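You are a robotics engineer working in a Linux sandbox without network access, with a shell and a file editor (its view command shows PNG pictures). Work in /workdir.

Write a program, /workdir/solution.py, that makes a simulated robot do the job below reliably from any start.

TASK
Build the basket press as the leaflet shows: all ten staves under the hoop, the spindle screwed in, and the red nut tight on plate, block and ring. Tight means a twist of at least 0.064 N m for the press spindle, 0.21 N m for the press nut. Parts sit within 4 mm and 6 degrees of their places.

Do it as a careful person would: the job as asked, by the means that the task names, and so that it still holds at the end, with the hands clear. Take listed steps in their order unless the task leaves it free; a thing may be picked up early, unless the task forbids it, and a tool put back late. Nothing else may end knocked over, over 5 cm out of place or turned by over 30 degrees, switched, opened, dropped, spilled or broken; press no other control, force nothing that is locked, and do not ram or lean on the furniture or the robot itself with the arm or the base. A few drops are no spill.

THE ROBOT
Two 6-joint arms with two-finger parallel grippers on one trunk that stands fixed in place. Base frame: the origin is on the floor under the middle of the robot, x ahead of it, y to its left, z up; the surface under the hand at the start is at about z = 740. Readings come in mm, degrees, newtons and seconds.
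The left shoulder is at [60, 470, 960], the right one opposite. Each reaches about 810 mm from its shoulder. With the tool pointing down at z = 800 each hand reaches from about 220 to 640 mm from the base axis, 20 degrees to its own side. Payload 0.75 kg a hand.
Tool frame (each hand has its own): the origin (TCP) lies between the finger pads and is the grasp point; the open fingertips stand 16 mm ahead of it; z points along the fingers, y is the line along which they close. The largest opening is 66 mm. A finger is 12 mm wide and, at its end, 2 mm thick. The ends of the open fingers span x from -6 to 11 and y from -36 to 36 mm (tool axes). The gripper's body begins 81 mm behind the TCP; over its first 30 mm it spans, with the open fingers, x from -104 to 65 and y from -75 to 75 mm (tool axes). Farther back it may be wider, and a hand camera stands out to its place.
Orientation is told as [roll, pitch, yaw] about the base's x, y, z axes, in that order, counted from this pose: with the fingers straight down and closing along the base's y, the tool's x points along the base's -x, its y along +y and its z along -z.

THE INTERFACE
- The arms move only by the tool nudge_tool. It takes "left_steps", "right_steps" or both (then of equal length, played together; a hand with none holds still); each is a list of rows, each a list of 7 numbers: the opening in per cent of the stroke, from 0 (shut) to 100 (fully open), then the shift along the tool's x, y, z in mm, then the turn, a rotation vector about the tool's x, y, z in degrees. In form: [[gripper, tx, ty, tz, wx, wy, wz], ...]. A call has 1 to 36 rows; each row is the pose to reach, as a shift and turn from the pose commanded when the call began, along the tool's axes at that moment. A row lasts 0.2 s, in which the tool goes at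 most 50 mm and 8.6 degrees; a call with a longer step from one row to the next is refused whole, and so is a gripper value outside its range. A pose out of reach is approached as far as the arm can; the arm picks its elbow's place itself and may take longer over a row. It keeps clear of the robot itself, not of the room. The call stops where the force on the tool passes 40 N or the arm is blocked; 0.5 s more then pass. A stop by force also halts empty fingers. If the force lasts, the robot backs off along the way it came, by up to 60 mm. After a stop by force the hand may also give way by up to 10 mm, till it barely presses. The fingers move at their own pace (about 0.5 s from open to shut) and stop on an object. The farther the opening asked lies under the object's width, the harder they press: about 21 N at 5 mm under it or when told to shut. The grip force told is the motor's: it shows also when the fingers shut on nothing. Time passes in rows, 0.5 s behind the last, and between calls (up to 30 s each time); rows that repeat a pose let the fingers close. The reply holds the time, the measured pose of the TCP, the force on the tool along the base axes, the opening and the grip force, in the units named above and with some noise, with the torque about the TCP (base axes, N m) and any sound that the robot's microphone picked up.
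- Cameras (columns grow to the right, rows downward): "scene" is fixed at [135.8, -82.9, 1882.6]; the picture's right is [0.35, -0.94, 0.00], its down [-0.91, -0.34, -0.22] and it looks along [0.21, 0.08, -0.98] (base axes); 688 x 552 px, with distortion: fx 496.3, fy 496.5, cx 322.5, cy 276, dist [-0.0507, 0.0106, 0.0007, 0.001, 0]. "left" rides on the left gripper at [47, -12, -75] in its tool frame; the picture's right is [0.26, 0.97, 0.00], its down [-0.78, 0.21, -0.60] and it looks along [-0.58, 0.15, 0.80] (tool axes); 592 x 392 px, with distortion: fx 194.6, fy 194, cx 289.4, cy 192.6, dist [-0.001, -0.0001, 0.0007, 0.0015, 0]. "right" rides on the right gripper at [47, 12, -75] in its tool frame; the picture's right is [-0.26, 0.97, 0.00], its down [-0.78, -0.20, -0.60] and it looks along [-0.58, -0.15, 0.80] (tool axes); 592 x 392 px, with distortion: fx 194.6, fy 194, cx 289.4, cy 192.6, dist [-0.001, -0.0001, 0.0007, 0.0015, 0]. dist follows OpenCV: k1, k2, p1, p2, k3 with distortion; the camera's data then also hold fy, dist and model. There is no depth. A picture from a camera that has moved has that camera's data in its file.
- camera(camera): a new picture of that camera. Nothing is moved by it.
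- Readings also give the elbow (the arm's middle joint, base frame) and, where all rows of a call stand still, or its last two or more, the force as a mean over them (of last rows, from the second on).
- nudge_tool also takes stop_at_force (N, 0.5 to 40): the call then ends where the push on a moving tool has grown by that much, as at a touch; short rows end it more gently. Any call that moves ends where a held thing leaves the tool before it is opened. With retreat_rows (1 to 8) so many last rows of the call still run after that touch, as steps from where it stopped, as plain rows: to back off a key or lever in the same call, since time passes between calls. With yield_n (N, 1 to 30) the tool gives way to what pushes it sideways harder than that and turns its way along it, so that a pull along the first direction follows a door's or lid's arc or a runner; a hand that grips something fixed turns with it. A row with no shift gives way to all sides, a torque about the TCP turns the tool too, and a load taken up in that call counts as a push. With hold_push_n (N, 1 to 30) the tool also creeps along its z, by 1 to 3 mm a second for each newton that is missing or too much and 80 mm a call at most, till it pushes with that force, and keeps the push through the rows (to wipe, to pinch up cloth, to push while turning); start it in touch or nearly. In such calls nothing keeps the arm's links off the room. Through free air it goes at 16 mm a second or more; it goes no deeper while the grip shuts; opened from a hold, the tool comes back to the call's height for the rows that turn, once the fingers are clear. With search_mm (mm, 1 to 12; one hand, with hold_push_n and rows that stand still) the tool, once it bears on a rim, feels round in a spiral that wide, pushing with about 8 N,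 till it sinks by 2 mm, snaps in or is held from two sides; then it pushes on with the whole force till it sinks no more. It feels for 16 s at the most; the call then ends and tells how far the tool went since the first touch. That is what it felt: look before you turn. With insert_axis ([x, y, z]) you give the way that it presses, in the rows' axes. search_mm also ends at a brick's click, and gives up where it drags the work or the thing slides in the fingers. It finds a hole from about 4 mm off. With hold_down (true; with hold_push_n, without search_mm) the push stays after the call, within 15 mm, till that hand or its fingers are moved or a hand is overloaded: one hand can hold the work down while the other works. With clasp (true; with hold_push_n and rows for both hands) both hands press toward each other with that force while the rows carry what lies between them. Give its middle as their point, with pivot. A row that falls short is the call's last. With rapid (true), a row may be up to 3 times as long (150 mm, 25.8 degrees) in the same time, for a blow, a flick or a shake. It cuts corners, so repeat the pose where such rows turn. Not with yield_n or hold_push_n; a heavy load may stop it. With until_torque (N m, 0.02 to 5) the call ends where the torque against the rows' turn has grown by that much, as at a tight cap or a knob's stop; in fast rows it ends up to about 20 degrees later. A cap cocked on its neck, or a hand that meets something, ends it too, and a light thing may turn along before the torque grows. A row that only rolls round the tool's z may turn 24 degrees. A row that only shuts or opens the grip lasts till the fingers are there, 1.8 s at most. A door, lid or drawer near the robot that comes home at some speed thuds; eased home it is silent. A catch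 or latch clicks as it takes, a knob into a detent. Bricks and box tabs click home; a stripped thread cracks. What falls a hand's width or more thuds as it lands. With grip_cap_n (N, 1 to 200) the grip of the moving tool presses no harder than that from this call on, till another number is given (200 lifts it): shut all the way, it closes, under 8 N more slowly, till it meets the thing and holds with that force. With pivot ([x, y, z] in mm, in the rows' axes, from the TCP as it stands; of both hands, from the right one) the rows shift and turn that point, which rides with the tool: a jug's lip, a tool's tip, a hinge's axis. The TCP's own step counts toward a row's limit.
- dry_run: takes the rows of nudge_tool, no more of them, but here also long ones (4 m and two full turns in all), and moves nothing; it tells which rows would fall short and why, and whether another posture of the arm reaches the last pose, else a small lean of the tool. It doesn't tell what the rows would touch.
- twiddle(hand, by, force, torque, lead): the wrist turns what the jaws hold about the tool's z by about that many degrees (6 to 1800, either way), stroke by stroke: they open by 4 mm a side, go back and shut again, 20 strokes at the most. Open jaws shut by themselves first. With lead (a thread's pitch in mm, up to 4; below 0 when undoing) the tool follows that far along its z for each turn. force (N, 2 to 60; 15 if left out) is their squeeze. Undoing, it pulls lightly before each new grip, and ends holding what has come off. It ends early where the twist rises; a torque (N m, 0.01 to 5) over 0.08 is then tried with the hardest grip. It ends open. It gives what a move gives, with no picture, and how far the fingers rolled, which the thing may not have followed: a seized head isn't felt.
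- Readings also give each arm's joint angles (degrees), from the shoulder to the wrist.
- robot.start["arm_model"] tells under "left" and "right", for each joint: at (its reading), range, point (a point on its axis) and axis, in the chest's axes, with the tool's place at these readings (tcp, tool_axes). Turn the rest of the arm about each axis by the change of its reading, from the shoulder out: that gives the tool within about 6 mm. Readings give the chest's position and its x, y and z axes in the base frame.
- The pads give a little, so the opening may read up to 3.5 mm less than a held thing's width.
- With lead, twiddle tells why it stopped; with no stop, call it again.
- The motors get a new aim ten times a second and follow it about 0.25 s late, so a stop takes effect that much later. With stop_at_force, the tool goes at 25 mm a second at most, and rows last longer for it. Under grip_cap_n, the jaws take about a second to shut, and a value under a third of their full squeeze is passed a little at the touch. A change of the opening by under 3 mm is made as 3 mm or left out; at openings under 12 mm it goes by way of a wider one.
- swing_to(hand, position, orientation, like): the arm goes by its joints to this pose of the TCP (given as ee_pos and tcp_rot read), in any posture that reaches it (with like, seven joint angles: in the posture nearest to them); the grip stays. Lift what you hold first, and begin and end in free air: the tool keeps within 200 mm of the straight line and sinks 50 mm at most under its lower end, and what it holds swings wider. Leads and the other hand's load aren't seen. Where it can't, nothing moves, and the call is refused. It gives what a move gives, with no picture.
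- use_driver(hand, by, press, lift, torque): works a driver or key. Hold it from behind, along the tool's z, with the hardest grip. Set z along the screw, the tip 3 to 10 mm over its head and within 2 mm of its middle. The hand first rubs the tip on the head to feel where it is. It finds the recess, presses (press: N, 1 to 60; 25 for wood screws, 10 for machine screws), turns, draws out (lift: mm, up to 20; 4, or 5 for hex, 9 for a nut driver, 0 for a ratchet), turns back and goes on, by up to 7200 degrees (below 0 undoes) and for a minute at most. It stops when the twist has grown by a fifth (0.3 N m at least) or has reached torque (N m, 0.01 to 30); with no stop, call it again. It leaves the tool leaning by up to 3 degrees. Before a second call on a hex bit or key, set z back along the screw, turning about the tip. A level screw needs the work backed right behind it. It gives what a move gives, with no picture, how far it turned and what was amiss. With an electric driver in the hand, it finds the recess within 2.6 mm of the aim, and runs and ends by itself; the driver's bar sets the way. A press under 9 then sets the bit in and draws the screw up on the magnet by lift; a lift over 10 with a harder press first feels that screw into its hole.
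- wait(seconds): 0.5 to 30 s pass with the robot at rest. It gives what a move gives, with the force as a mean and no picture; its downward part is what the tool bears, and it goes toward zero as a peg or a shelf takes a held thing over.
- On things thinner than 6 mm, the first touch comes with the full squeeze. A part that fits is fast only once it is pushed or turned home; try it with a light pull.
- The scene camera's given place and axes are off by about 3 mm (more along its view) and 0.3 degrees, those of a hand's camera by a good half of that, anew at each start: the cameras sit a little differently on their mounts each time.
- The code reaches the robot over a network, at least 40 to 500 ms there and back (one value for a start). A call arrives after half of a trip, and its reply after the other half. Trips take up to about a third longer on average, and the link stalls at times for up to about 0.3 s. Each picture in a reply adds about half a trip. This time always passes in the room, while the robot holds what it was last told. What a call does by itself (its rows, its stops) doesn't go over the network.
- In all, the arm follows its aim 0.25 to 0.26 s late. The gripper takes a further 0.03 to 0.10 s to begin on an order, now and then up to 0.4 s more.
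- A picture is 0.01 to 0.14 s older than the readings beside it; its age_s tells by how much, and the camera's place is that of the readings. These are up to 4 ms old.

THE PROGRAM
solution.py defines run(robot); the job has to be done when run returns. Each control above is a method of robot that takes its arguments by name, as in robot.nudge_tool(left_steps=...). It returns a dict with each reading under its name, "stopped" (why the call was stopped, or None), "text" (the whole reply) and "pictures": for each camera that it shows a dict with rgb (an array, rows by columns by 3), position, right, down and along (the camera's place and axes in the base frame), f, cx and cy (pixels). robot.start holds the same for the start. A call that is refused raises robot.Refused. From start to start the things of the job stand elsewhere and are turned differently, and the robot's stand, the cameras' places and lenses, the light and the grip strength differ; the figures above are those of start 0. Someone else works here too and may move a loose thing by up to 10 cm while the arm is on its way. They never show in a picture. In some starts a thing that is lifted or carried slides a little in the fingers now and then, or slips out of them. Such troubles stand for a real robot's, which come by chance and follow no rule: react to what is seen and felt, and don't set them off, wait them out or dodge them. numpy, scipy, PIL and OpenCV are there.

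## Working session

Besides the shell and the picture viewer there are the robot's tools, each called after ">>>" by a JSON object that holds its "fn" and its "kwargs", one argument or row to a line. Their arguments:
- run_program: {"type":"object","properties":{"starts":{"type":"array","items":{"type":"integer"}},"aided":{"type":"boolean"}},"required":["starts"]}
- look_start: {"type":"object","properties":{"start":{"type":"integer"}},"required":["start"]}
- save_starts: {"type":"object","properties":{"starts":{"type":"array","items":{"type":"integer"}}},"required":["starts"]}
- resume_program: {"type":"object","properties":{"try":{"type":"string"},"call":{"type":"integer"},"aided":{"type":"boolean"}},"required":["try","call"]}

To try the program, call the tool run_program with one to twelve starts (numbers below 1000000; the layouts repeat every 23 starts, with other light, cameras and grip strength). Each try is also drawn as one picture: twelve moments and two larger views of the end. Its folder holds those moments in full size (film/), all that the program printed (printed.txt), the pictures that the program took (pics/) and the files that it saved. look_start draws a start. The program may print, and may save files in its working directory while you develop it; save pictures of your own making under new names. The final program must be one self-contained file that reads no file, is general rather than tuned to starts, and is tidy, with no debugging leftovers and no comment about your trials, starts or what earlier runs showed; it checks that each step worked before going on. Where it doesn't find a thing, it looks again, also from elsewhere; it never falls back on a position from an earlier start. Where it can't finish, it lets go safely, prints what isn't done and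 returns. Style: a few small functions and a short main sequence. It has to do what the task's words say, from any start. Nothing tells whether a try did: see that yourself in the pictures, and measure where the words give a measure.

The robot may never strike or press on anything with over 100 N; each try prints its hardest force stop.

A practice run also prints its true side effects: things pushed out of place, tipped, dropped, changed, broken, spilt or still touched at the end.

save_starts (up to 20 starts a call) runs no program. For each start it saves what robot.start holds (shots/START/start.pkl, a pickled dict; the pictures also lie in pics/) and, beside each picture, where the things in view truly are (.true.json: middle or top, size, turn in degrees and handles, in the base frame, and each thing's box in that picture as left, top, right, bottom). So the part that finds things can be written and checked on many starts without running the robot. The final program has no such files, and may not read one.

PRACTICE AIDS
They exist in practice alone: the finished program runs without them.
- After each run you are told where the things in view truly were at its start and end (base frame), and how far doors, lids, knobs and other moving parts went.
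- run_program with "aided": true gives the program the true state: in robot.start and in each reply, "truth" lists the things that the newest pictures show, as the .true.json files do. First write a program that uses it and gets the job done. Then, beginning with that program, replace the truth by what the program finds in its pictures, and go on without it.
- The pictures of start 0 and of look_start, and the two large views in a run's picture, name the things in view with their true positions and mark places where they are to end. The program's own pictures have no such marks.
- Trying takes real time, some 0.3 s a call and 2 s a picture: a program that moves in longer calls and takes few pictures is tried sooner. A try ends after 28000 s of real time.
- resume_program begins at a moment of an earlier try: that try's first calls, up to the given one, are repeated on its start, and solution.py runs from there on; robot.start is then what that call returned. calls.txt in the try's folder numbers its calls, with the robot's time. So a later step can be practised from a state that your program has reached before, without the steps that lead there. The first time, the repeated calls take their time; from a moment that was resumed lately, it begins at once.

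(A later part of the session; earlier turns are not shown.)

```bash
cd /workdir && cat src/g_handle.py src/g_install.py
```

```text
# ---------------------------------------------------------------- picking and placing

RIM = circle_points(12, 0, 6)
OFFER = Seat(None, flat(380, 0, 840), {radians(a): 0 for a in (-90, -75, 75, 90)}, 0, (0,))      # held out in the air
OFFSETS = np.array([(0, 0), (0, 0), (1.5, 0), (-.8, 1.3), (-.8, -1.3)])


def shows(views, things):
    """How many pieces of the things' edges lie in these pictures."""
    return sum(len(view.edgelets(things)[0]) for view in views) if things else 0


def sight(cell, eyes, anchor, without=None):
    """New pictures, fitted to the anchor and its parts, and to all else if little of that shows.

    Returns them and the share of the edges found.
    """
    views, loose = [cell.view(eye) for eye in eyes], [eye.link for eye in eyes]
    kit = [t for t in cell.kit(anchor) if t is not without] if anchor else []
    others, count = [t for t in cell.landmarks() if t not in kit and t is not without], shows(views, kit)
    if count < 60 + 40 * (kit[:1] != [cell.the('base')]) and shows(views, others) > 30:
        refit(views, others, loose)
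    if not kit or anchor.kind == 'base' and count < 25:
        return views, 1
    return views, refit(views, kit, loose + [anchor] * (anchor.kind != 'base'))


def watch(cell, arm, eyes, anchor=None):
    """Finds out anew how the held part lies in the fingers and over the anchor."""
    thing, (views, share) = arm.held, sight(cell, eyes, anchor)
    if share < SEEN:
        raise Trouble(f'the place for the {thing.kind} is not where it was')
    shiny = thing.kind == 'spindle'               # the near camera cannot tell the distance of shiny steel
    first, second = (views[1:], []) if shiny else (views[:1], views[1:])
    thing.loosen(.3 * shiny)
    if first and refit(first, [thing], [thing]) < SEEN and shows(first, [thing]) >= 25 * shiny:
        swings = [thing.pivot @ pose(rot(1, radians(a))) @ inv(thing.pivot) @ thing.local() for a in (0, 20, -20, 40, -40)]
        if guess(first, thing, [(T, np.multiply(IN_HAND, 7), arm.link, thing.pivot) for T in swings]) < SEEN - .1:
            raise Trouble(f'the {thing.kind} has shifted in the fingers')
    if second:
        thing.loosen(1)
        refit(second, [thing], [])


def turned(A, B):
    return norm(rotvec(A[:3, :3].T @ B[:3, :3]))


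def reach_for(cell, arm, thing, tool, opening):
    """Sets the open fingers at the pose tool in the thing's frame, looking on the way that it is still there."""
    if not cell.other(arm).held:
        park(cell, cell.other(arm))
    leave(cell, arm)
    arm.grip(opening)
    back, space = approach(cell, arm, thing.pose() @ tool, 45), Space(cell, arm)
    postures = {length: arm.link.solve(shifted(thing.pose() @ tool, length * back)) for length in range(8, 45, 4)}
    back *= next((length for length, q in postures.items() if q is not None and space.gap(q, opening) > 6.5), 45)
    for look in range(3):
        if sight(cell, [arm], thing.parent if isinstance(thing.parent, Thing) else thing)[1] < SEEN:
            raise Trouble(f'the {thing.kind} is not where it was')
        if not look or turned(arm.link.pose(), thing.pose() @ tool) > radians(2.5) and look < 2:
            arm.line(shifted(thing.pose() @ tool, back))
        else:
            break
    for share in (1, .5, 0):
        arm.settle(np.zeros(3), (thing.pose() @ tool)[:3, 3] + share * back, 1.3 if share else .8)


def close_on(arm, grip, name):
    arm.grip(0)
    if abs(arm.width - grip.width + 1) > 3.5:
        raise Trouble(f'the fingers missed the {name}')


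def pick(cell, arm, grip, thing, tool):
    """Takes the thing from where it stands, or from the other hand, with the tool at that pose in its frame."""
    other, support, doubt = cell.other(arm), thing.parent, 1 if thing.upright() else 3
    reach_for(cell, arm, thing, tool, grip.spread)
    miss = inv(arm.link.pose()) @ thing.pose() @ tool
    close_on(arm, grip, thing.kind)
    say('  gripped', arm.width, 'miss', miss[:3, 3], np.degrees(rotvec(miss[:3, :3])))  #dbg
    squared = twist([miss[0, 3], 0, miss[2, 3], 0, rotvec(miss[:3, :3])[1], 0])
    thing.put(squared @ inv(grip.tool), np.multiply(IN_HAND, doubt), arm.link, pose(p=(3, 0, 8)))
    arm.held, thing.grip = thing, grip
    if other.held:
        other.held = None
        other.grip(grip.spread + 10)
        park(cell, other)
    elif support and support.kind != 'base':
        support.loosen(.3)
    arm.settle(np.zeros(3), arm.link.pose()[:3, 3] + (thing.depth + 10) * UP, 3)
    thing.depth = 0
    leave(cell, arm)
    refit([cell.view(arm)], [thing], [thing])
    say('  in hand', err(thing.local() @ grip.tool, np.eye(4)), truth(cell, thing))  #dbg


def align(cell, arm, seat, angle, offset, eyes):
    """Brings the held part square over the seat, its foot a little above the mouth."""
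    thing = arm.held
    for look in range(5):
        if not look or turned(thing.pose(), seat.pose(0, angle)) > radians(2) and look < 3:
            arm.line(seat.pose(seat.mouth + 7, angle) @ inv(thing.local()))
        watch(cell, arm, eyes, seat.parent)
        goal = tf(seat.pose(seat.mouth + 5), (*offset, 0))
        miss = norm((goal - thing.pose()[:3, 3]) * [1, 1, .3])
        say('  align', err(thing.pose(), seat.pose(seat.mouth + 5, angle)), truth(cell, thing))  #dbg
        arm.settle(thing.local()[:3, 3], goal)
        if miss < 2.5 and (look > 1 or turned(thing.pose(), seat.pose(0, angle)) < radians(2)):
            return


def descend(arm, goal, mouth):
    """Lowers the held part's foot to the goal, or till it bears on something. Returns the way asked for in vain."""
    foot, owed, sunk = arm.held.local()[:3, 3], 0., 0.
    at = tf(arm.link.pose(), foot)
    while owed < (9 if sunk < 2 else 20) and at[2] > goal[2] + .5 and arm.force[2] < 20:
        across = (goal - at)[:2] * (at[2] > mouth + 1 + min(owed, 2))
        step = min(at[2] - goal[2] + 1, 1 if norm(across) > 1.2 else 5 if at[2] > mouth - 12 else 12)
        arm.slide(at, np.r_[across, -step])
        before, at = at, tf(arm.link.pose(), foot)
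        sunk = before[2] - at[2]
        owed = max(owed * (sunk < max(.6 * step, 2)) + step - sunk, 0)
        say('  down', at - goal, '%.1f' % owed, arm.force)  #dbg
    return owed


def wiggle(arm, seat, angle, drop):
    """Rocks a part that sticks on its way in. Returns the way asked for in vain, downward."""
    thing, height = arm.held, seat.height(arm.held)
    aim = max(height - 10, drop - 2)
    poses = [seat.pose(aim, angle + radians(a)) for a in (0, 1.5, 3, 1, -1, -3, -1, 1, 2, 0, 0)]
    if thing.kind == 'hoop' and height > seat.mouth - 4:      # circling catches the staves that lean outward
        poses = [shifted(poses[0], by) for by in circle_points(4, 0, 16)] + poses[-2:]
    arm.trace([T @ inv(thing.local()) for T in poses])
    say('  wiggled', err(arm.held.pose(), seat.pose(0, angle)), arm.force, truth(arm.cell, thing))  #dbg
    return max(seat.height(thing) - aim, 0)


def push_in(cell, arm, seat, angle, drop, offset, eyes):
    """Works the held part down for as long as it goes. Returns whether it is far enough in to be let go."""
    thing = arm.held
    for _ in range(8):
        owed = descend(arm, tf(seat.pose(drop), (*offset, -2 * (drop == 0))), seat.pose(seat.mouth)[2, 3])
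        height = seat.height(thing)
        if height > drop + 4:
            owed = wiggle(arm, seat, angle, drop)
        if not drop + 4 < seat.height(thing) < height - 5:
            break
    arm.link.loosen(3)
    watch(cell, arm, eyes, seat.parent)
    height = seat.height(thing)
    say('  height %.1f owed %.1f' % (height, owed), truth(cell, thing))  #dbg
    arm.shift(.7 * owed * UP)
    return height < max(drop + 3.5, min(seat.mouth - (5.5 if any(offset) else 8), drop + 25))


def start_thread(cell, arm, seat, angle, drop, offset, eyes):
    """Turns the held part into its thread. Returns whether it then holds against a pull."""
    hand = inv(arm.held.local())
    descend(arm, tf(seat.pose(drop), (*offset, -2)), seat.pose(seat.mouth)[2, 3])
    arm.trace([seat.pose(-5, a) @ hand for a in np.linspace(angle, angle - seat.sweep, 10)[1:]])
    at = arm.link.pose()[:3, 3]
    arm.slide(at, 22 * UP)
    risen = arm.link.pose()[2, 3] - at[2]
    say('  pulled', arm.link.pose()[:3, 3] - at, arm.force, truth(arm.cell, arm.held))  #dbg
    if risen < 10:
        arm.shift(.7 * (risen - 22) * UP)
    return risen < 10


def lower(cell, arm, seat, angle, drop, eyes):
    """Lets the held part down into the seat, trying beside the first place if it won't go in."""
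    thing = arm.held
    for offset in OFFSETS * (2 if thing.kind == 'hoop' else 1):
        align(cell, arm, seat, angle, offset, eyes)
        if (start_thread if seat.sweep else push_in)(cell, arm, seat, angle, drop, offset, eyes):
            return
        arm.slide(thing.pose()[:3, 3], max(seat.mouth + 7 - seat.height(thing), 0) * UP)
        thing.loosen(1)
    raise Trouble(f'the {thing.kind} does not go into its place')


def confirm(cell, thing, seat, angle, eyes):
    """Makes sure in new pictures that the thing is down on the seat."""
    there, play = seat.local @ flat(0, 0, 0, angle), IN_SEAT[thing.kind] if seat.parent else ON_TABLE
    sigma = np.add(play, (0, 0, 0, 1.5 * (thing.kind == 'stave'), 0, 10 * (thing.kind == 'nut')))
    thing.put(there, sigma, seat.parent)
    views = sight(cell, eyes, seat.parent, thing)[0]
    share = guess(views, thing, [(there, sigma + (0, 0, z, 0, 0, 0), seat.parent) for z in (0, 6)], 1)
    share = share if share > SEEN else refit(views, [thing], [thing])
    say('  placed', err(thing.pose(), seat.pose(0, angle)), truth(cell, thing))  #dbg
    if share < SEEN or not seat.under(thing):
        raise Trouble(f'the {thing.kind} is not in its place')
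    thing.put(shifted(thing.local(), (there - thing.local())[2, 3] * UP), play, seat.parent)


def best_end(cell, arm, seat, tool=None):
    """The best way to bring the held part to the seat, as it lies in the fingers now or with the tool as given."""
    grip = arm.held.grip._replace(tool=inv(arm.held.local()) if tool is None else tool)
    return roomiest(Space(cell, arm, loaded=False), grip, rated(arm, gives(seat, grip)), np.inf)


def show(cell, arm):
    """Holds the part out in the open for the other hand's camera, which sees how it leans."""
    end = best_end(cell, arm, OFFER._replace(angles=evenly(24)))
    if end.poses:
        travel(cell, arm, arm.link.solve(end.poses[0]))
        arm.held.loosen(2)
        watch(cell, arm, [arm] + post(cell, cell.other(arm), [arm.held]))
        say('  shown', err(arm.held.local() @ arm.held.grip.tool, np.eye(4)), truth(cell, arm.held))  #dbg
        park(cell, cell.other(arm))


def place(cell, arm, seat, planned=None):
    """Puts the held part on the seat, lets go, and checks that it stands there."""
    thing, other, eyes = arm.held, cell.other(arm), [arm]
    planned = best_end(cell, arm, seat).choice or planned
    if planned is None:
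        raise Trouble(f'no room to put the {thing.kind} down')
    angle, drop = planned

    def tool(height, turn=0.):
        return seat.pose(height, angle - turn) @ inv(thing.local())

    approach(cell, arm, tool(seat.mouth + HOVER), 12)
    views = sight(cell, eyes, seat.parent)[0]
    if refit(views, [thing], [thing] * (thing.kind != 'spindle')) < SEEN - .1 and thing.kind == 'spindle':
        raise Trouble('the spindle has shifted in the fingers')
    if thing.kind != 'stave' or not views[0].in_sight(tf(seat.pose(seat.mouth), RIM), views[0].eye(), []).all():
        arm.line(tool(seat.mouth + HOVER))
        postures = [arm.link.solve(T) for T in (tool(drop), tool(drop, seat.sweep), tool(drop + 50, seat.sweep))]
        eyes += post(cell, other, [thing, seat.parent or thing], [arm.q] + [q for q in postures if q is not None])
    lower(cell, arm, seat, angle, drop, eyes)
    if thing.kind == 'hoop':
        arm.settle(thing.local()[:3, 3], seat.pose(seat.height(thing))[:3, 3])
    arm.grip(thing.grip.spread)
    arm.held, thing.depth = None, seat.mouth
    thing.put(seat.local @ flat(0, 0, 0, angle - seat.sweep), IN_SEAT[thing.kind], seat.parent)
    leave(cell, arm)
    for neighbour in cell.fitted:
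        neighbour.loosen(1 if thing.kind == 'hoop' else .3)
    confirm(cell, thing, seat, angle - seat.sweep, eyes)
# ---------------------------------------------------------------- getting a part to its seat

class Ghost(namedtuple('Ghost', 'kind depth T')):
    """A part as it would stand somewhere."""

    def pose(self):
        return self.T


Work = namedtuple('Work', 'thing seat')


def pocket(cell, k):
    return Seat(cell.the('base'), POCKETS[k], evenly(2), 18, (0, 5, 9))


def table_spots(cell, kind):
    spots = [flat(x, y, TABLE) for y in (0, 70, -70, 140, -140, 250, -250) for x in (360, 300, 420)]
    return [Seat(None, T, evenly(24), 0, (1,)) for T in spots
            if all(t.body.distance(tf(inv(t.pose()) @ T, BODIES[kind].cloud), 30) > 25 for t in cell.standing())]


def stopovers(cell, kind):
    """Free places where a part can stand for a while."""
    if kind == 'spindle':
        return [Seat(cell.the('holder'), flat(0, 0, 6), evenly(24), 34, (0, 8))]
    if kind == 'stave':
        seats = [Seat(cell.the('rack'), S, evenly(2), 18, (0, 5, 9)) for S in SLOTS]
        seats += [pocket(cell, k) for k in range(5 if len(cell.fitted) < 5 else 10)]
        staves = [t for t in cell.standing() if t.kind == kind]
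        return [seat for seat in seats
                if all(t.body.distance(tf(inv(t.pose()) @ seat.pose(), t.body.cloud), 2) > 1 and not seat.under(t) for t in staves)]
    return table_spots(cell, kind)


def usable_grips(cell, things, arms):
    """The grips worth trying on these things; those that have just failed cost more."""
    kind = things[0].kind
    grips = GRIPS[kind]
    if not all(thing.upright() for thing in things):
        grips = [g for g in grips + FALLEN_GRIPS.get(kind, []) if choose(cell, things, None, [g], arms).arm]
    return [g._replace(cost=g.cost + 6 * sum(g.tool is failed.tool for failed in cell.failed_grips)) for g in grips]


def next_move(cell, things, seat):
    """A plan for one of the things, and where it ends: on the seat or, if that is too awkward, half way."""
    kind, arms = things[0].kind, [arm for arm in cell.arms if not arm.held]
    grips = usable_grips(cell, things, arms)
    plan, end = choose(cell, things, seat, grips, arms), seat
    ideal = choose(cell, [], seat, GRIPS[kind], arms) if plan.cost > 12 else plan
    least = plan.cost - 10
    if grips and len(arms) == 2 and ideal.cost < least:
        if kind == 'spindle' and things[0].upright():
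            first = choose(cell, things, OFFER, PASSING_GRIPS, [cell.other(ideal.arm)])
            return (first, OFFER) if first.cost < least else (plan, seat)
        for stop in islice(stopovers(cell, kind), 12):
            second = choose(cell, [Ghost(kind, stop.mouth, stop.pose())], seat, GRIPS[kind], arms)
            first = choose(cell, things, stop, grips, arms) if second.cost < least else second
            if max(first.cost, second.cost) < least:
                plan, end, least = first, stop, max(first.cost, second.cost) - 2
    return plan, end


def first_move(cell, things, seat):
    """As next_move, but a fallen part that is hard to get at is first pushed into the open."""
    plan, end = next_move(cell, things, seat)
    for _ in range(3):
        if plan.cost < 30 or not any(shove(cell, thing, seat) for thing in things):
            break
        plan, end = next_move(cell, things, seat)
    return plan, end


def plan_move(cell, things, seat):
    """The next move toward the seat; a part that has gone astray comes first if it can be got at."""
    astray = [t for t in things if t.parent in (None, cell.the('base'))]
    groups = (astray, 0), ([t for t in things if t not in astray], 25)
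    moves = [(*first_move(cell, group, seat), wait) for group, wait in groups if group]
    moves = [move for move in moves if move[0].arm]
    if not moves:
        cell.work = Work((astray or things)[0], seat)
        raise Trouble(f'neither hand can bring the {things[0].kind} to its place')
    return min(moves, key=lambda move: move[0].cost + move[2])[:2]


def install(cell, kind, seat):
    """Brings a part of that kind onto the seat, unless one stands there."""
    things = [t for t in cell.every(kind) if t not in cell.fitted]
    for _ in range(5):
        for thing in (t for t in things if t.parent is seat.parent and seat.under(t)):
            cell.fitted.append(thing)
            cell.work, cell.failed_grips = None, []
            return
        plan, end = plan_move(cell, things, seat)
        say('plan', kind, describe(plan), 'to', 'seat' if end is seat else end.pose()[:3, 3], now(cell))  #dbg
        (thing, tool), arm = plan.take.choice, plan.arm
        things, cell.work, unsure = [thing], Work(thing, end), kind == 'spindle' or not thing.upright()
        cell.failed_grips.append(plan.grip)
        pick(cell, arm, plan.grip, thing, tool)
        if end is OFFER:
            travel(cell, arm, arm.link.solve(plan.give.poses[0]))
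        else:
            if unsure:
                show(cell, arm)
            place(cell, arm, end, plan.give.choice)
        cell.failed_grips.pop()
    raise Trouble(f'the {kind} is not in its place')
```

```bash
cd /workdir && cat src/g_recover.py src/g_shove.py src/h_screw.py src/i_main.py
```

```text
# ---------------------------------------------------------------- after a mishap

def lose(thing):
    if thing.lost_at is None:
        thing.lost_at = np.r_[thing.middle()[:2], TABLE + 40]
    thing.put(NOWHERE, ON_TABLE)


def let_go(cell, arm):
    """Opens the fingers a little and draws them out. Where a part that they held has got to is not known."""
    if arm.held:
        lose(arm.held)
    arm.held = None
    if arm.opening == 0:
        arm.grip(arm.width + 10)
    leave(cell, arm)


def put_away(cell, arm):
    """Sets down what the hand holds in the easiest free place, or else by feel on the table."""
    thing = arm.held

    def effort(seat):
        return best_end(cell, arm, seat).cost + 10 * (seat.parent is cell.the('base'))

    with suppress(Trouble):
        show(cell, arm)
    for seat in sorted(stopovers(cell, thing.kind), key=effort)[:2]:
        with suppress(Trouble):
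            if arm.held and arm.width > EMPTY:
                place(cell, arm, seat)
    if arm.held and arm.width > EMPTY:
        ends = [best_end(cell, arm, seat, thing.grip.tool) for seat in table_spots(cell, thing.kind)]
        if not any(end.poses for end in ends):
            raise Trouble(f'no room to put the {thing.kind} down')
        low, high = min(ends, key=lambda end: end.cost).poses
        approach(cell, arm, high, 12)
        descend(arm, (low @ thing.local())[:3, 3] - 12 * UP, TABLE + 20)


def free_hands(cell):
    for arm in sorted(cell.arms, key=lambda arm: arm.held is not None):
        if arm.held and arm.width > EMPTY and (cell.work.seat is OFFER or not cell.work.seat.under(arm.held)):
            put_away(cell, arm)
        let_go(cell, arm)


def resting_places(cell, thing, seat, views):
    """Where a lost part may be, as arguments of put: in a seat close by, or, if it is long, anyhow."""
    for spot in [seat] + stopovers(cell, thing.kind):
        if spot.parent and norm((spot.pose()[:3, 3] - thing.lost_at)[:2]) < 60:
            for angle in radians(range(0, 180, 20 if thing.kind == 'nut' else 180)):
                thing.depth = spot.mouth
                yield spot.local @ flat(0, 0, 0, angle), np.multiply(IN_SEAT[thing.kind], (1, 1, 5, 3, 1, 20 if thing.kind == 'nut' else 1)), spot.parent
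    if thing.kind in FALLEN_GRIPS:
        thing.put(NOWHERE, ON_TABLE)
        for T, flip in product(islice(toppled(cell, thing, views), 6), (0, pi)[:1 + (thing.kind == 'spindle')]):
            yield T @ pose(rot(0, flip)) @ pose(p=-thing.body.middle), (2.5, 2.5, .5, .3, .3, 2), None, pose(p=T[:3, 3])


def search(cell, thing, seat):
    """Looks for a lost part around the place where it was last, and then around the likeliest place."""
    views, target = [], thing.lost_at
    for needed in (.68, .55) if thing.kind in FALLEN_GRIPS else (.55,):
        views += look_around(cell, target)
        share = guess(views, thing, resting_places(cell, thing, seat, views))
        say('  searched %.2f' % share, thing.parent and thing.parent.kind, thing.middle(), thing.pose()[2, :3], truth(cell, thing))  #dbg
        if share > needed:
            thing.lost_at, thing.depth = None, thing.depth if thing.parent else 0
            return
        target = thing.middle() if share > SEEN else target
        lose(thing)
    if thing.kind not in FALLEN_GRIPS:
        survey(cell, [thing])
        thing.lost_at, thing.depth = None, 0


def recover(cell):
    """Frees the hands, and makes sure where the part in work is and what it stands in."""
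    free_hands(cell)
    if cell.work:
        thing, seat = cell.work
        if thing.lost_at is None:
            stand = thing.parent or thing
            views = inspect(cell, [thing, stand])
            if stand.kind not in ('base', *FALLEN_GRIPS) and refit(views, cell.kit(stand), [stand]) < SEEN + .1:
                survey(cell, [stand])
            elif refit(views, [thing], [thing]) < SEEN + .1:
                lose(thing)
        if thing.lost_at is not None:
            search(cell, thing, seat)
        cell.work = None
# ---------------------------------------------------------------- pushing a fallen part into the open

RUN_UP = 16.                      # how far behind the part the fingertips are set down


def shoves(cell, thing):
    """Pushes that bring a lying part nearer and into the open: their gain, starting point and shift."""
    solids = [(t.body, inv(t.pose())) for t in cell.standing() if t is not thing]
    solids += [(body, inv(T)) for body, T in [STAND, *cell.fences]]
    cloud, axis = tf(thing.pose(), thing.body.cloud), tf(thing.pose(), np.linspace(0, thing.body.high * UP, 4))
    middle, along = np.r_[thing.middle()[:2], cloud[:, 2].min() + 3.5], heading(thing.pose()[:, 2])

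    def room(points, limit):
        return min(body.distance(tf(back, points), limit) for body, back in solids)

    def worth(points):
        reach = min(norm((points.mean(0) - shoulder)[:2]) for shoulder in SHOULDER.values())
        return np.mean([room(point[None], 100) for point in points]) - .4 * max(reach - 400, 0)

    floor = min(room(cloud + 2 * UP, 2) - 2.5, -1)
    for side, skew in product(evenly(4), radians(range(-25, 26, 5))):
        normal, way = rot(2, along + side)[:, 0], rot(2, along + side + skew)[:, 0]
        behind = ((middle - cloud) @ normal).max()
        start = middle - behind * normal + min(behind, 14) * (normal - way) - RUN_UP * way
        for length in range(10, 181, 10):
            if room(cloud + length * way + 2 * UP, 2) < floor:
                break
            if length % 30 == 0:
                yield worth(axis + length * way) - worth(axis) - length * abs(skew) / 8, start, (length + RUN_UP) * way


def plan_shove(cell, thing):
    """The arm, and the tool poses through which its shut fingers push the part; None if that is of no use."""
    spaces = [[Space(cell, arm, [REST[cell.other(arm).side]], without) for without in ([], [thing])] for arm in cell.arms]
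    attitudes = sorted(product(range(-40, 41, 20), range(0, 51, 10), range(-90, 91, 30)), key=norm)
    for gain, start, by in sorted((s for s in shoves(cell, thing) if s[0] > 5), key=lambda s: -s[0]):
        for (turn, tilt, roll), (before, during) in product(attitudes, spaces):
            arm = before.arm
            R = leaning(heading(start + by / 2 - SHOULDER[arm.side]) + radians(turn), radians(tilt), radians(roll))
            tool = pose(R, start - R @ (np.mean(PAD), 0, TIP) + abs(R[2, 0]) * np.ptp(PAD) / 2 * UP)
            poses = [shifted(tool, step) for step in line_points(0 * by, by, 15)]
            if max(strain(ik(arm.side, T)) for T in (tool, poses[-1])) < 20 and all(
                    (q := arm.link.solve(T)) is not None and (before if T is poses[0] else during).gap(q, 0, 2) > 1.5
                    for T in poses) and before.way_out(tool, 0, 45) is not None:
                return arm, poses


def shove(cell, thing, seat):
    """Pushes a lying part to a better place, and finds it there. Returns whether there was a way to."""
    plan = None if thing.lost_at is not None or thing.upright() else plan_shove(cell, thing)
    if plan:
        (arm, poses), cell.work = plan, Work(thing, seat)
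        by = poses[-1][:3, 3] - poses[0][:3, 3]
        say('shove', arm.side, thing.middle(), poses[0][:3, 3], poses[0][:3, 2], by, now(cell))  #dbg
        reach_for(cell, arm, thing, inv(thing.pose()) @ poses[0], 0)
        offset = arm.link.pose()[:3, 3] - poses[0][:3, 3]
        arm.trace([shifted(T, offset - 2 * UP) for T in poses[1:]])
        say('  shoved', arm.link.pose()[:3, 3] - poses[-1][:3, 3], arm.force)  #dbg
        T = shifted(thing.pose(), by - RUN_UP / 2 * unit(by))
        thing.put(T, np.multiply(ON_TABLE, 2), None, pose(p=tf(T, thing.body.middle)))
        recover(cell)
    return bool(plan)
# ---------------------------------------------------------------- screwing

PITCH = 2.
SPINDLE_TWIST = .064                                  # N m
NUT_PUSH = 10.                                        # N on a wing, which makes .38 N m
SPINDLE_HOME, NUT_HOME = FLOOR - 10, FLOOR + 120      # heights of their feet over the table when tight
NUT_PLAY = (.3, .3, 1, .2, .2, 12)                     # how well its place is known after a stroke
CRANK, WING = 38., 17.5                               # where a finger pushes on a wing: radius and height
FIRST, LAST = radians(275), radians(45)               # bearings between which a stroke on the nut runs


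def axle_seat(cell, height, mouth=0, drops=(0,), sweep=0):
    return Seat(cell.the('base'), flat(0, 0, FLOOR + height), evenly(24), mouth, drops, radians(sweep))


def height_of(cell, thing):
    return (inv(cell.the('base').pose()) @ thing.pose())[2, 3]


def widest_stroke(cell, spindle):
    """Hand, grip and directions of the fingers (falling) for the longest stroke on the spindle."""
    best = (-np.inf,)
    for arm in cell.arms:
        space, ahead = Space(cell, arm, [REST[cell.other(arm).side]]), heading(spindle.pose()[:3, 3] - SHOULDER[arm.side])
        for grip in GRIPS['spindle']:
            run = []
            for angle in ahead + radians(np.arange(90, -91, -5)):
                q = arm.link.solve(flat(*spindle.pose()[:3, 3], angle) @ grip.tool)
                run = run[-20:] + [angle] if strain(q) < 12 and space.gap(q, grip.spread, 6) > 5 else []
                if len(run) - grip.cost / 2 > best[0] and (
                        not run or space.way_out(flat(*spindle.pose()[:3, 3], run[len(run) // 2]) @ grip.tool, grip.spread, 45) is not None):
                    best = len(run) - grip.cost / 2, arm, grip, run
    if len(best[3]) < 7:
        raise Trouble('neither hand can turn the spindle')
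    return best[1:]


def screw_spindle(cell, spindle):
    """Turns the spindle stroke by stroke till it is down and the jaws slip on it."""
    arm, grip, angles = widest_stroke(cell, spindle)
    say('strokes', arm.side, len(angles) * 5 - 5, describe(Plan(0, arm, grip, None, None)), now(cell))  #dbg
    base, middle, due = cell.the('base'), angles[len(angles) // 2], (height_of(cell, spindle) - SPINDLE_HOME) / PITCH
    angles, twists = np.linspace(angles[0], angles[-1], len(angles) // 3 + 1), []

    def tool(angle):
        return flat(*spindle.pose()[:3, 3], angle) @ grip.tool

    def direction():
        return middle + (heading((arm.link.pose() @ inv(grip.tool))[:, 0]) - middle + pi) % (2 * pi) - pi

    reach_for(cell, arm, spindle, inv(spindle.pose()) @ tool(middle), grip.spread)
    while not twists or due > .5 or due > -1.7 and min(twists[-2:]) < np.median(twists) + SPINDLE_TWIST:
        arm.trace([tool(angle) for angle in angles[::-1] if angle > direction()] or [tool(angles[0])])
        arm.settle(np.zeros(3), tool(angles[0])[:3, 3], 2.5)
        close_on(arm, grip, 'spindle')
        first = direction()
        arm.trace([tool(angle) for angle in angles[1:]])
        due -= (first - direction()) / (2 * pi)
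        spindle.put(flat(0, 0, SPINDLE_HOME + PITCH * max(due, 0)), IN_SEAT['spindle'], base)
        twists.append(arm.torque[2])
        say('  stroke %.2f' % due, arm.width, arm.force, arm.torque, truth(cell, spindle))  #dbg
        arm.grip(grip.spread)
    arm.trace([tool(angle) for angle in angles[::-1] if angle < middle] + [tool(middle)])
    leave(cell, arm)
    confirm(cell, spindle, axle_seat(cell, SPINDLE_HOME - FLOOR), 0, [arm])


class Crank(namedtuple('Crank', 'arm ahead tilt')):
    """A way to push the nut's wings round with shut fingers. Bearings count from the direction ahead."""

    def tool(self, nut, bearing, lift=0.):
        azimuth = self.ahead + np.interp(bearing, (LAST, FIRST), radians([-22, 28]))
        at = nut.pose()[:3, 3] + rot(2, self.ahead + bearing) @ (CRANK, 0, lift)
        return pose(p=at) @ pinch(azimuth, self.tilt + self.tilt / 8 * cos(bearing), 0, WING)

    def bearing(self, nut):
        """Where the fingers cross the height of the wings."""
        tool = self.arm.link.pose()
        at = tf(tool @ inv(pinch(heading(tool[:, 2]), np.arccos(-tool[2, 2]), 0, WING)), np.zeros(3))
        return (heading(at - nut.pose()[:3, 3]) - self.ahead) % (2 * pi)


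def best_crank(cell, nut):
    best, least = None, np.inf
    for arm in cell.arms:
        space = Space(cell, arm, [REST[cell.other(arm).side]], [nut])
        for turn, tilt in product(range(-30, 31, 10), range(15, 66, 5)):
            crank = Crank(arm, heading(nut.pose()[:3, 3] - SHOULDER[arm.side]) + radians(turn), radians(tilt))
            postures = [arm.link.solve(crank.tool(nut, b, lift)) for b in np.linspace(LAST, FIRST, 9) for lift in (-12, 42)]
            cost = max(map(strain, postures)) + ((tilt - 25) / 8) ** 2
            if cost < least and min(space.gap(q, 0, 5) for q in postures[::2]) > 3:
                best, least = crank, cost
    if best is None:
        raise Trouble('neither hand can turn the nut')
    return best


def push_wing(crank, nut, bearings, drag):
    """Pushes on step by step, and straight ahead where the nut holds the fingers back. Returns whether it is tight.

    drag gathers, by bearing, the push that the joints' friction feigns while the nut turns freely.
    """
    arm, push = crank.arm, 0
    try:
        for bearing in bearings:
            arm.trace([crank.tool(nut, bearing + radians(a)) for a in (7.5, 0)])
            for _ in range(12):
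                at = crank.bearing(nut)
                onward = -rot(2, crank.ahead + at)[:, 1]
                if at < bearing + radians(10):
                    drag[bearing] = min(drag.get(bearing, np.inf), -arm.force @ onward)
                    break
                push = max(push, -arm.force @ onward - np.interp(at, *zip(*sorted(drag.items()))))
                say('  push %.0f lag %.0f %.1f net %.1f' % (np.degrees(bearing), np.degrees(at - bearing), -arm.force @ onward, push), truth(arm.cell, nut))  #dbg
                if push > NUT_PUSH:
                    return True
                if at < bearing + radians(20):
                    break
                arm.shift(7 * onward)
    except Trouble:
        if push < .75 * NUT_PUSH:
            raise
        return True
    return False


def screw_nut(cell, nut):
    """Pushes the nut's wings round, half a turn a stroke, till it is tight."""
    crank, base = best_crank(cell, nut), cell.the('base')
    arm, steps, drag = crank.arm, np.arange(LAST, FIRST, radians(15))[::-1], {0: 7., 2 * pi: 7.}
    say('crank', arm.side, np.degrees(crank[1:]), now(cell))  #dbg
    park(cell, cell.other(arm))
    leave(cell, arm)
    arm.grip(0)
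    approach(cell, arm, crank.tool(nut, LAST, 42), 6)
    arm.line(crank.tool(nut, LAST, 42))
    for _ in range(24):
        places = [(nut.local() @ flat(0, 0, 0, a), NUT_PLAY, base) for a in radians(range(0, 180, 20))]
        if guess(sight(cell, [arm], base, nut)[0], nut, places, .65) < SEEN:
            raise Trouble('the nut is not where it was')
        entry = FIRST - (FIRST - radians(40) + crank.ahead - heading(nut.pose()[:, 0])) % pi
        height, bearings = height_of(cell, nut) - NUT_HOME, steps[steps < entry - .05]
        say('  entry %.0f height %.1f' % (np.degrees(entry), height), truth(cell, nut))  #dbg
        arm.trace([crank.tool(nut, b, 42) for b in np.linspace(LAST, entry, 9)] + [crank.tool(nut, entry, h) for h in (28, 14, 0)])
        if height > 3.5:
            arm.trace([crank.tool(nut, b) for b in bearings[:-1]])
        tight = push_wing(crank, nut, bearings[-1:] if height > 3.5 else bearings, drag)
        finger = crank.bearing(nut)
        arm.trace([crank.tool(nut, min(finger + .25, FIRST), h) for h in (0, 14, 28, 42)])
        yaw = crank.ahead + finger - radians(18) - heading(base.pose()[:, 0])
        nut.put(flat(0, 0, NUT_HOME + max(height - PITCH / 2, 0), yaw), NUT_PLAY, base)
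        if tight:
            break
    if not tight:
        raise Trouble('the nut is not tight')
    confirm(cell, nut, axle_seat(cell, NUT_HOME - FLOOR), yaw, [arm])
# ---------------------------------------------------------------- the job

PATIENCE = 6                      # mishaps in a row after which a step is given up


def set_staves(cell, pockets):
    """Fills these pockets in the order that leaves most room for the last ones."""
    staves = [t for t in cell.every('stave') if t not in cell.fitted]
    order, left = [], [k for k in pockets if not any(map(pocket(cell, k).under, cell.fitted))]

    def cost_as_last(k):
        fences = cell.fences
        cell.fences = fences + [(BODIES['stave'], pocket(cell, j).pose()) for j in left if j != k]
        costs = [choose(cell, [], pocket(cell, k), GRIPS['stave'], [arm]).cost + 12 * far[arm] for arm in cell.arms]
        cell.fences = fences
        return min(costs)

    far = {arm: choose(cell, staves, None, GRIPS['stave'], [arm]).cost > 20 for arm in cell.arms}
    while left:
        order.insert(0, min(left, key=cost_as_last))
        left.remove(order[0])
    for k in order:
        say('POCKET', k, mark(cell))  #dbg
        install(cell, 'stave', pocket(cell, k))


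def hoop_seat(cell):
    return Seat(cell.the('base'), flat(0, 0, FLOOR + 85, radians(-72)), evenly(10), 15, (2, 5, 8))


def centre_hoop(cell):
    """The staves have play in their pockets; shifts the hoop to the middle if they lean."""
    hoop = cell.the('hoop')
    for _ in range(3):
        if norm(hoop.local()[:2, 3]) < 2.6:
            return
        _, arm, grip, take, _ = choose(cell, [hoop], None, GRIPS['hoop'], cell.arms)
        if arm is None:
            break
        reach_for(cell, arm, *take.choice, grip.spread)
        close_on(arm, grip, 'hoop')
        arm.settle(np.zeros(3), arm.link.pose()[:3, 3] + hoop_seat(cell).pose()[:3, 3] - hoop.pose()[:3, 3])
        arm.grip(grip.spread)
        leave(cell, arm)
        for thing in cell.fitted:
            thing.loosen(1)
        confirm(cell, hoop, hoop_seat(cell), 0, [arm] + post(cell, cell.other(arm), [hoop]))
    if norm(hoop.local()[:2, 3]) > 4:
        print('The hoop may sit too far off the middle.')


STEPS = {
    'finding the parts': find_parts,
    'the first five staves': lambda cell: set_staves(cell, range(5)),
    'the other five staves': lambda cell: set_staves(cell, range(5, 10)),
    'the hoop': lambda cell: install(cell, 'hoop', hoop_seat(cell)),
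    'centring the hoop': centre_hoop,
    'starting the spindle': lambda cell: install(cell, 'spindle', axle_seat(cell, -1, 1, (0,), 70)),
    'screwing the spindle in': lambda cell: screw_spindle(cell, cell.the('spindle')),
    'the plate': lambda cell: install(cell, 'plate', axle_seat(cell, 0, 136, (3, 12, 20, 28, 36))),
    'the block': lambda cell: install(cell, 'block', axle_seat(cell, 88, 48, (3, 10, 18))),
    'the ring': lambda cell: install(cell, 'ring', axle_seat(cell, 110, 26, (3, 8))),
    'starting the nut': lambda cell: install(cell, 'nut', axle_seat(cell, 132.5, 3.5, (0,), 45)),
    'tightening the nut': lambda cell: screw_nut(cell, cell.the('nut')),
}


def attempt(cell, step):
    """Does a step, going on with it after a mishap for as long as that gets anywhere. Returns whether it is done."""
    mishaps = []
    while mishaps.count(len(cell.fitted)) < PATIENCE:
        try:
            if not cell.__dict__.pop('mended', True): recover(cell)  #dbg
            if mishaps:
                recover(cell)
            STEPS[step](cell)
            return True
        except Trouble as trouble:
            print(f'Trouble with {step}: {trouble}.')
            say('TROUBLE', trouble, mark(cell))  #dbg
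            mishaps.append(len(cell.fitted))
    return False


def stand_down(cell):
    """Sets down what is still held and takes the hands away."""
    with suppress(Trouble):
        free_hands(cell)
    for arm in cell.arms:
        with suppress(Trouble):
            park(cell, arm)


def run(robot):
    cell, undone = Cell(robot), list(STEPS)
    cell, undone = resumed(cell, undone)  #dbg
    say('STEP', undone[0], mark(cell, undone))  #dbg
    while undone and attempt(cell, undone[0]):
        undone.pop(0)
        say('STEP', undone[:1], mark(cell, undone))  #dbg
    stand_down(cell)
    print('Not done: ' + ', '.join(undone) if undone else 'The press is built.')
```

```bash
cd /workdir && cat src/c_vision.py
```

```text
# ---------------------------------------------------------------- what is known, and how well

NOWHERE = flat(5000, 0, TABLE)
SEEN = .45                        # the share of a thing's edges that proves it to be there

# How far things may be off: mm along x, y, z, and degrees about them.
ON_TABLE, IN_HAND = (2.5, 2.5, .1, .05, .05, 2), (1.2, .3, 1.2, .5, 1.5, .5)
IN_SEAT = defaultdict(lambda: (.4, .4, .1, .2, .2, .3), stave=(.3, .3, .1, .8, .3, .4), hoop=(2, 2, .1, .2, .2, .3))


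def adjoint(T):
    """Turns a small motion given in the frame T into one about the base's origin."""
    R = T[:3, :3]
    return np.block([[R, np.cross(T[:3, 3], R.T).T], [np.zeros((3, 3)), R]])


class Belief:
    """Mean and covariance of all the small errors."""

    def __init__(self):
        self.x, self.P = np.zeros(0), np.zeros((0, 0))

    def add(self, size):
        self.x, self.P = np.pad(self.x, (0, size)), np.pad(self.P, (0, size))
        return np.arange(len(self.x) - size, len(self.x))

    def fade(self, index, sigma, keep=0.):
        """Keeps only that share of what was known of these errors."""
        factor = np.ones(len(self.x))
        factor[index] = keep
        self.x, self.P = self.x * factor, self.P * np.outer(factor, factor)
        self.loosen(index, np.sqrt(1 - keep ** 2) * sigma)

    def loosen(self, index, sigma):
        self.P = self.P.copy()
        self.P[index, index] += np.square(sigma)


class Frame:
    """A pose that is known up to a small error, alone or riding on a parent."""

    def __init__(self, belief):
        self.belief, self.index = belief, belief.add(6)
        self.parent = self.pivot = self.rest = None

    def put(self, T, sigma, parent=None, pivot=None):
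        """Sets the pose within the parent; sigma (mm, degrees) counts in the frame pivot."""
        self.parent, self.pivot = parent, T if pivot is None else pivot
        self.rest = inv(self.pivot) @ T
        self.belief.fade(self.index, np.r_[sigma[:3], radians(sigma[3:])])

    def local(self):
        return self.pivot @ twist(self.belief.x[self.index]) @ self.rest

    def pose(self):
        return self.parent.pose() @ self.local() if self.parent else self.local()

    def motion(self):
        """How this frame moves with each error."""
        M = self.parent.motion() if self.parent else np.zeros((6, len(self.belief.x)))
        M[:, self.index] += adjoint(self.pose() @ inv(self.rest))
        return M


class Thing(Frame):
    """Something on the table, in a hand, or standing by its depth in a parent thing."""

    def __init__(self, belief, kind):
        super().__init__(belief)
        self.kind, self.body, self.depth = kind, BODIES[kind], 0.
        self.grip = self.lost_at = None

    def middle(self):
        return tf(self.pose(), self.body.middle)

    def upright(self):
        return abs(self.pose()[2, 2]) > .98

    def loosen(self, scale):
        """Allows for its having moved a little in the ways that its support lets it."""
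        sigma = IN_HAND if isinstance(self.parent, Linkage) else IN_SEAT[self.kind] if self.parent else ON_TABLE
        self.belief.loosen(self.index, scale * np.r_[sigma[:3], radians(sigma[3:])])


class Linkage:
    """Where a hand truly is: joints have offsets, bend under load and have play."""
    SIGMA = radians([.4, .5, .6, 1.2, 2, 1.5, .2, .3, 8, 8, 25, .4, .4, .4])
    STRAY = np.r_[.5, .5, .5, radians([.25, .25, .3])]

    def __init__(self, belief, side, q):
        self.belief, self.side, self.q = belief, side, q
        self.index, self.stray = belief.add(14), belief.add(6)
        belief.fade(self.index, self.SIGMA)
        belief.fade(self.stray, self.STRAY)

    def note(self, q):
        self.belief.fade(self.stray, self.STRAY, np.exp(-norm(q - self.q) / .8))
        self.q = q

    def loosen(self, scale):
        """Allows for the hand having moved within the wrist's play."""
        self.belief.loosen(self.stray, scale * self.STRAY)

    def doubt(self, q):
        """How unsure the hand's place is at these readings."""
        A = (jacobian(self.side, q) * np.c_[[1, 1, 1, 100, 100, 100]]) @ self.basis(q)
        return np.trace(A @ self.belief.P[np.ix_(self.index, self.index)] @ A.T) ** .5

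    def basis(self, q):
        load = gravity_load(self.side, q)
        return np.c_[np.eye(6), np.diag(load)[:, 1:], np.diag(np.tanh(load / [1, 1, 1, .01, .01, .004]))[:, 3:]]

    def pose(self, q=None):
        q, x = self.q if q is None else q, self.belief.x
        wrist = pose(p=(0, 0, -HAND_LENGTH))
        return fk(self.side, q + self.basis(q) @ x[self.index]) @ wrist @ twist(x[self.stray]) @ inv(wrist)

    def motion(self):
        M = np.zeros((6, len(self.belief.x)))
        M[:, self.index] = jacobian(self.side, self.q, np.zeros(3)) @ self.basis(self.q)
        M[:, self.stray] = adjoint(self.pose() @ pose(p=(0, 0, -HAND_LENGTH)))
        return M

    def solve(self, T):
        """The joint readings at which the tool truly stands at T, or None."""
        q = ik(self.side, T @ inv(self.pose()) @ fk(self.side, self.q))
        q = ik(self.side, T) if q is None else q
        for _ in range(2):
            if q is not None:
                q = ik(self.side, T @ inv(self.pose(q)) @ fk(self.side, q))
        return q if q is not None and (q > JOINT_LOW).all() and (q < JOINT_HIGH).all() else None

    def nearest(self, T):
        """As solve, but at the edge of the reach it lets the tool lean a little."""
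        def miss(q):
            off = inv(T) @ self.pose(q)
            return np.r_[off[:3, 3], 30 * rotvec(off[:3, :3])]

        if (q := self.solve(T)) is not None:
            return q
        fit = least_squares(miss, self.q.clip(JOINT_LOW, JOINT_HIGH), bounds=(JOINT_LOW, JOINT_HIGH))
        return fit.x if norm(fit.fun) < 3 else None


# ---------------------------------------------------------------- pictures

def camera_pose(picture):
    axes = np.array([picture['right'], picture['down'], picture['along']]).T
    return pose(Rotation.from_matrix(axes).as_matrix(), picture['position'])


Fit = namedtuple('Fit', 'share count surprise uv normal offset found owner eye')


class View:
    """One picture, with the frame of its camera, the things about, and each arm's joints and opening."""

    def __init__(self, picture, camera, things, stances):
        self.picture, self.camera, self.things, self.stances = picture, camera, things, stances
        self.last, self.tag = None, picture.get('tag', ('s', 0))  #dbg
        self.image = cv2.GaussianBlur(picture['rgb'].astype(np.float32), (0, 0), .6)

    def eye(self):
        link = self.camera.parent
        return link.pose(self.stances[link][0]) @ self.camera.local() if link else self.camera.pose()

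    def occluders(self):
        found = [(thing.body, thing.pose(), thing) for thing in self.things]
        for link, (q, opening) in self.stances.items():
            bodies = arm_bodies(link.side, q, opening, link.pose(q))
            found += [(body, T, link) for body, T in bodies[:1 if link is self.camera.parent else None]]
        return found

    def project(self, points, C):
        p, local = self.picture, tf(inv(C), points)
        x, y = (np.where(local[..., 2] > 1, local[..., i] / np.maximum(local[..., 2], 1), 9) for i in (0, 1))
        k1, k2, p1, p2, _ = p['dist']
        r = np.minimum(x * x + y * y, 4)
        radial = 1 + k1 * r + k2 * r * r
        return np.stack([p['f'] * (x * radial + 2 * p1 * x * y + p2 * (r + 2 * x * x)) + p['cx'],
                         p['fy'] * (y * radial + p1 * (r + 2 * y * y) + 2 * p2 * x * y) + p['cy']], -1)

    def rays(self, uv):
        """The directions, in the camera's frame, in which these pixels look."""
        p = self.picture
        lens = np.array([[p['f'], 0, p['cx']], [0, p['fy'], p['cy']], [0, 0, 1]])
        return np.c_[cv2.undistortPoints(uv[:, None], lens, np.array(p['dist']))[:, 0], np.ones(len(uv))]

    def inside(self, uv, margin=3):
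        return ((uv > margin) & (uv < np.array(self.image.shape[1::-1]) - 1 - margin)).all(-1)

    def sample(self, uv, image=None):
        maps = uv.reshape(len(uv), -1, 2).astype(np.float32)
        image = self.image if image is None else image
        return cv2.remap(image, maps, None, cv2.INTER_CUBIC, borderMode=cv2.BORDER_REPLICATE).reshape(*uv.shape[:-1], -1)

    def pieces(self, body, T, C, length=7):
        """Short pieces of the edges that the body doesn't hide itself: three points each, in its frame."""
        eye, out = tf(inv(T), C[:3, 3]), [np.zeros((0, 3, 3))]
        for line in (line for solid in body.solids for line in solid.edges(eye)):
            line = np.linspace(*line, 13) if len(line) == 2 else line
            uv = self.project(tf(T, line), C)
            shown = self.inside(uv, -60)
            run = np.cumsum([0, *norm(np.diff(uv, axis=0), axis=1) * (shown[1:] & shown[:-1])])
            if run[-1] > 2:
                n = int(np.clip(run[-1] / length + .5, 1, 60))
                at = (np.arange(n)[:, None] + .5) / n * run[-1] + np.array([-.28, 0, .28]) * min(run[-1] / n, 10)
                out.append(np.stack([np.interp(at, run, line[:, i]) for i in range(3)], -1))
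        out = np.vstack(out)
        return out[~np.any([s.hides(eye, out[:, 1], -.6) for s in body.solids], axis=0)]

    def in_sight(self, points, C, screens):
        eye, seen = C[:3, 3], self.inside(self.project(points, C))
        for body, T, owner in screens:
            ray, to = points - eye, tf(T, body.middle) - eye
            along = (ray @ to / (ray * ray).sum(1)).clip(0, 1)
            near = seen & (norm(along[:, None] * ray - to, axis=1) < body.radius + 2)
            if near.any():
                pad = .8 if isinstance(owner, Linkage) else -.3
                hidden = [s.hides(tf(inv(T), eye), tf(inv(T), points[near]), pad) for s in body.solids]
                seen[near] = ~np.any(hidden, axis=0)
        return seen

    def visible(self, thing, C, screens):
        """The middles and the pixels of the thing's pieces that nothing hides."""
        T = thing.pose()
        points = tf(T, self.pieces(thing.body, T, C))
        uv = self.project(points, C)
        length = norm(uv[:, 2] - uv[:, 0], axis=1)
        keep = self.in_sight(points[:, 1], C, [s for s in screens if s[2] is not thing]) & (length < 10)
        return points[keep, 1], uv[keep]

    def edgelets(self, things):
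        """Pixels, normals, sensitivity to every error, scale (px per mm) and owner of the visible pieces."""
        C, moved, screens, out = self.camera.pose(), self.camera.motion(), self.occluders(), []
        for k, thing in enumerate(things):
            middle, uv = self.visible(thing, C, screens)
            normal = (uv[:, 2] - uv[:, 0])[:, ::-1] * [1, -1]
            normal /= norm(normal, axis=1, keepdims=True)
            pull = ((self.project(middle[:, None] + .01 * np.eye(3), C) - uv[:, 1:2]) * normal[:, None]).sum(2) / .01
            H = np.c_[pull, np.cross(middle, pull)] @ (thing.motion() - moved)
            out.append((uv, normal, H, norm(pull, axis=1), np.full(len(uv), k)))
        return [np.concatenate(column) for column in zip(*out)]

    def contrast(self, uv, normal, reach):
        """Offsets across each piece, and the colour step there as a multiple of the least that counts."""
        s = np.arange(-reach - .5, reach + .6, .5)
        colour = self.sample(uv[:, :, None] + s[:, None] * normal[:, None, None]).mean(1)
        return s[1:-1], norm(colour[:, 2:] - colour[:, :-2], axis=2) / (3 + .025 * colour[:, 1:-1].mean(2))

    def search(self, uv, normal, A, rng):
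        """The errors, in units of sigma, under which the most pieces fall on edges."""
        power, V = np.linalg.eigh(A.T @ A / len(A))
        wide = power > max([.06, *power[-9:-8]])
        if not wide.any():
            return np.zeros(A.shape[1])
        B, V = A @ V[:, wide], V[:, wide].T
        reach = int(np.clip(3.5 * np.percentile(norm(B, axis=1), 90), 3, 40))
        step = self.contrast(uv, normal, reach)[1]
        step = step / (step + 2.5)
        step = (step - cv2.blur(step, (17, 1))).astype(np.float32)
        rows, pixel = np.arange(len(A)), 1 / np.sqrt(power[wide])
        swarm = np.r_[np.zeros((1, len(V))), rng.normal(size=(2500, len(V))) * 1.3]
        for blur, kept in ((1.2, 60), (1, 30), (.7, 15), (.4, 8), (.2, 1)):
            at = np.rint(2 * (swarm @ B.T + reach)).astype(int).clip(0, 4 * reach)
            score = cv2.GaussianBlur(step, (11, 1), 2 * blur)[rows, at].sum(1) - .2 * (swarm ** 2).sum(1)
            best = swarm[np.argsort(-score)[:kept]]
            jitter = np.minimum(pixel * 1.2 * blur, .5)
            swarm = np.r_[best, best[rng.integers(kept, size=700)] + rng.normal(size=(700, len(V))) * jitter]
        return best[0] @ V

    def peaks(self, uv, normal):
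        """For each piece the offset and strength of the nearest edge."""
        s, step = self.contrast(uv, normal, 3)
        before, here, after = step[:, :-2], step[:, 1:-1], step[:, 2:]
        merit = np.where((here >= before) & (here > after), np.sqrt(here) * np.exp(-s[1:-1] ** 2 / 3), 0)
        rows, i = np.arange(len(uv)), merit.argmax(1)
        a, b, c = before[rows, i], here[rows, i], after[rows, i]
        return s[i + 1] + (.25 * (c - a) / np.maximum(2 * b - a - c, 1e-6)).clip(-.3, .3), b * (merit[rows, i] > 0)

    def fit(self, things, least=.5, commit=True):
        """Fits the things' edges. Returns the share of them found, and learns from them if that is enough."""
        link = self.camera.parent
        if link is None:
            return self.adjust(things, least, commit)
        now = link.q
        link.note(self.stances[link][0])
        share = self.adjust(things, least, commit)
        link.note(now)
        return share

    def adjust(self, things, least, commit):
        belief = self.camera.belief
        self.last = None  #dbg
        start, rng = belief.x, np.random.default_rng(0)
        uv, normal, H, scale, owner = self.edgelets(things)
        if len(uv) < 6:
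            return None
        used = np.flatnonzero(abs(H).max(0) > 1e-6)
        values, vectors = np.linalg.eigh(belief.P[np.ix_(used, used)] * np.outer(*[abs(H[:, used]).max(0)] * 2))
        vectors, values = vectors[:, values > 1e-6], values[values > 1e-6]
        root = belief.P[:, used] @ (abs(H[:, used]).max(0)[:, None] * vectors / np.sqrt(values))
        z = self.search(uv, normal, H @ root, rng)
        for _ in range(3):
            belief.x = start + root @ z
            uv, normal, H, scale, owner = self.edgelets(things)
            if len(uv) < 6:
                belief.x = start
                return None
            offset, strength = self.peaks(uv, normal)
            A, left, spread = H @ root, offset, np.hypot(.3, .2 * scale)
            wanted = offset + A @ z
            for _ in range(4):
                weight = strength ** 2 / (strength ** 2 + 3) / (1 + (left / (1.5 * spread)) ** 2) ** 2 / (1.5 * spread) ** 2
                information = np.eye(len(z)) + A.T @ (weight[:, None] * A)
                z = np.linalg.solve(information, A.T @ (weight * wanted))
                left = wanted - A @ z
        found = (strength > 1) & (abs(left) < 2 * spread)
        self.last = Fit(found.mean(), found.sum(), norm(z), uv[:, 1], normal, offset, found, owner, self.camera.pose())
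        belief.x = start
        if found.mean() >= least and commit:
            belief.x = start + root @ z
            belief.P = belief.P - root @ (np.eye(len(z)) - np.linalg.inv(information)) @ root.T
        return found.mean()


def fit_all(views, things, least=.5):
    """Fits the things in several pictures, the clearest first. Returns the share of their edges found."""
    if len(views) > 2:
        trials = [(view.last.count * share ** 3, view) for view in views if (share := view.fit(things, commit=False))]
        views = [view for _, view in sorted(trials, key=lambda trial: -trial[0])]
    found = [view.last.found for view in views if view.fit(things, least) is not None]
    return sum(map(sum, found)) / (sum(map(len, found)) + 5)


def refit(views, things, loose):
    """As fit_all, but takes the loose frames to have moved where that explains clearly more edges."""
    belief, best = things[0].belief, (-1,)
    x, P = belief.x, belief.P
    tried = []  #dbg
    for scale in (0, 2, 5) if loose else (0,):
        belief.x, belief.P = x, P
        for frame in loose:
            frame.loosen(scale)
        share = fit_all(views, things)
        tried.append('%.2f' % share)  #dbg
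        if share > best[0] + .08:
            best = share, belief.x, belief.P
            tried[-1] += '*'  #dbg
        if best[0] > (.55 if scale else .72):
            break
    share, belief.x, belief.P = best
    say('    fit', things[0].kind, len(things), *tried, *[v.last and '%s%d:%.2f/%d' % (v.tag[0][0], v.tag[1], v.last.share, len(v.last.found)) for v in views])  #dbg
    return share


def guess(views, thing, places, enough=.72):
    """Tries the thing at each place (the arguments of put) and leaves it at the first of those that fit best.

    Returns the share of its edges found there.
    """
    belief, best = thing.belief, (-1, (NOWHERE, ON_TABLE), thing.belief.x, thing.belief.P)
    x, P = best[2:]
    tried = []  #dbg
    for place in places:
        belief.x, belief.P = x, P
        thing.put(*place)
        share = fit_all(views, [thing])
        tried.append('%.2f' % share + '*' * int(share > best[0] + .05))  #dbg
        if share > best[0] + .05:
            best = share, place, belief.x, belief.P
        if share > enough:
            break
    thing.put(*best[1])
    belief.x, belief.P = best[2:]
    say('    guess', thing.kind, *tried)  #dbg
    return best[0]
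```

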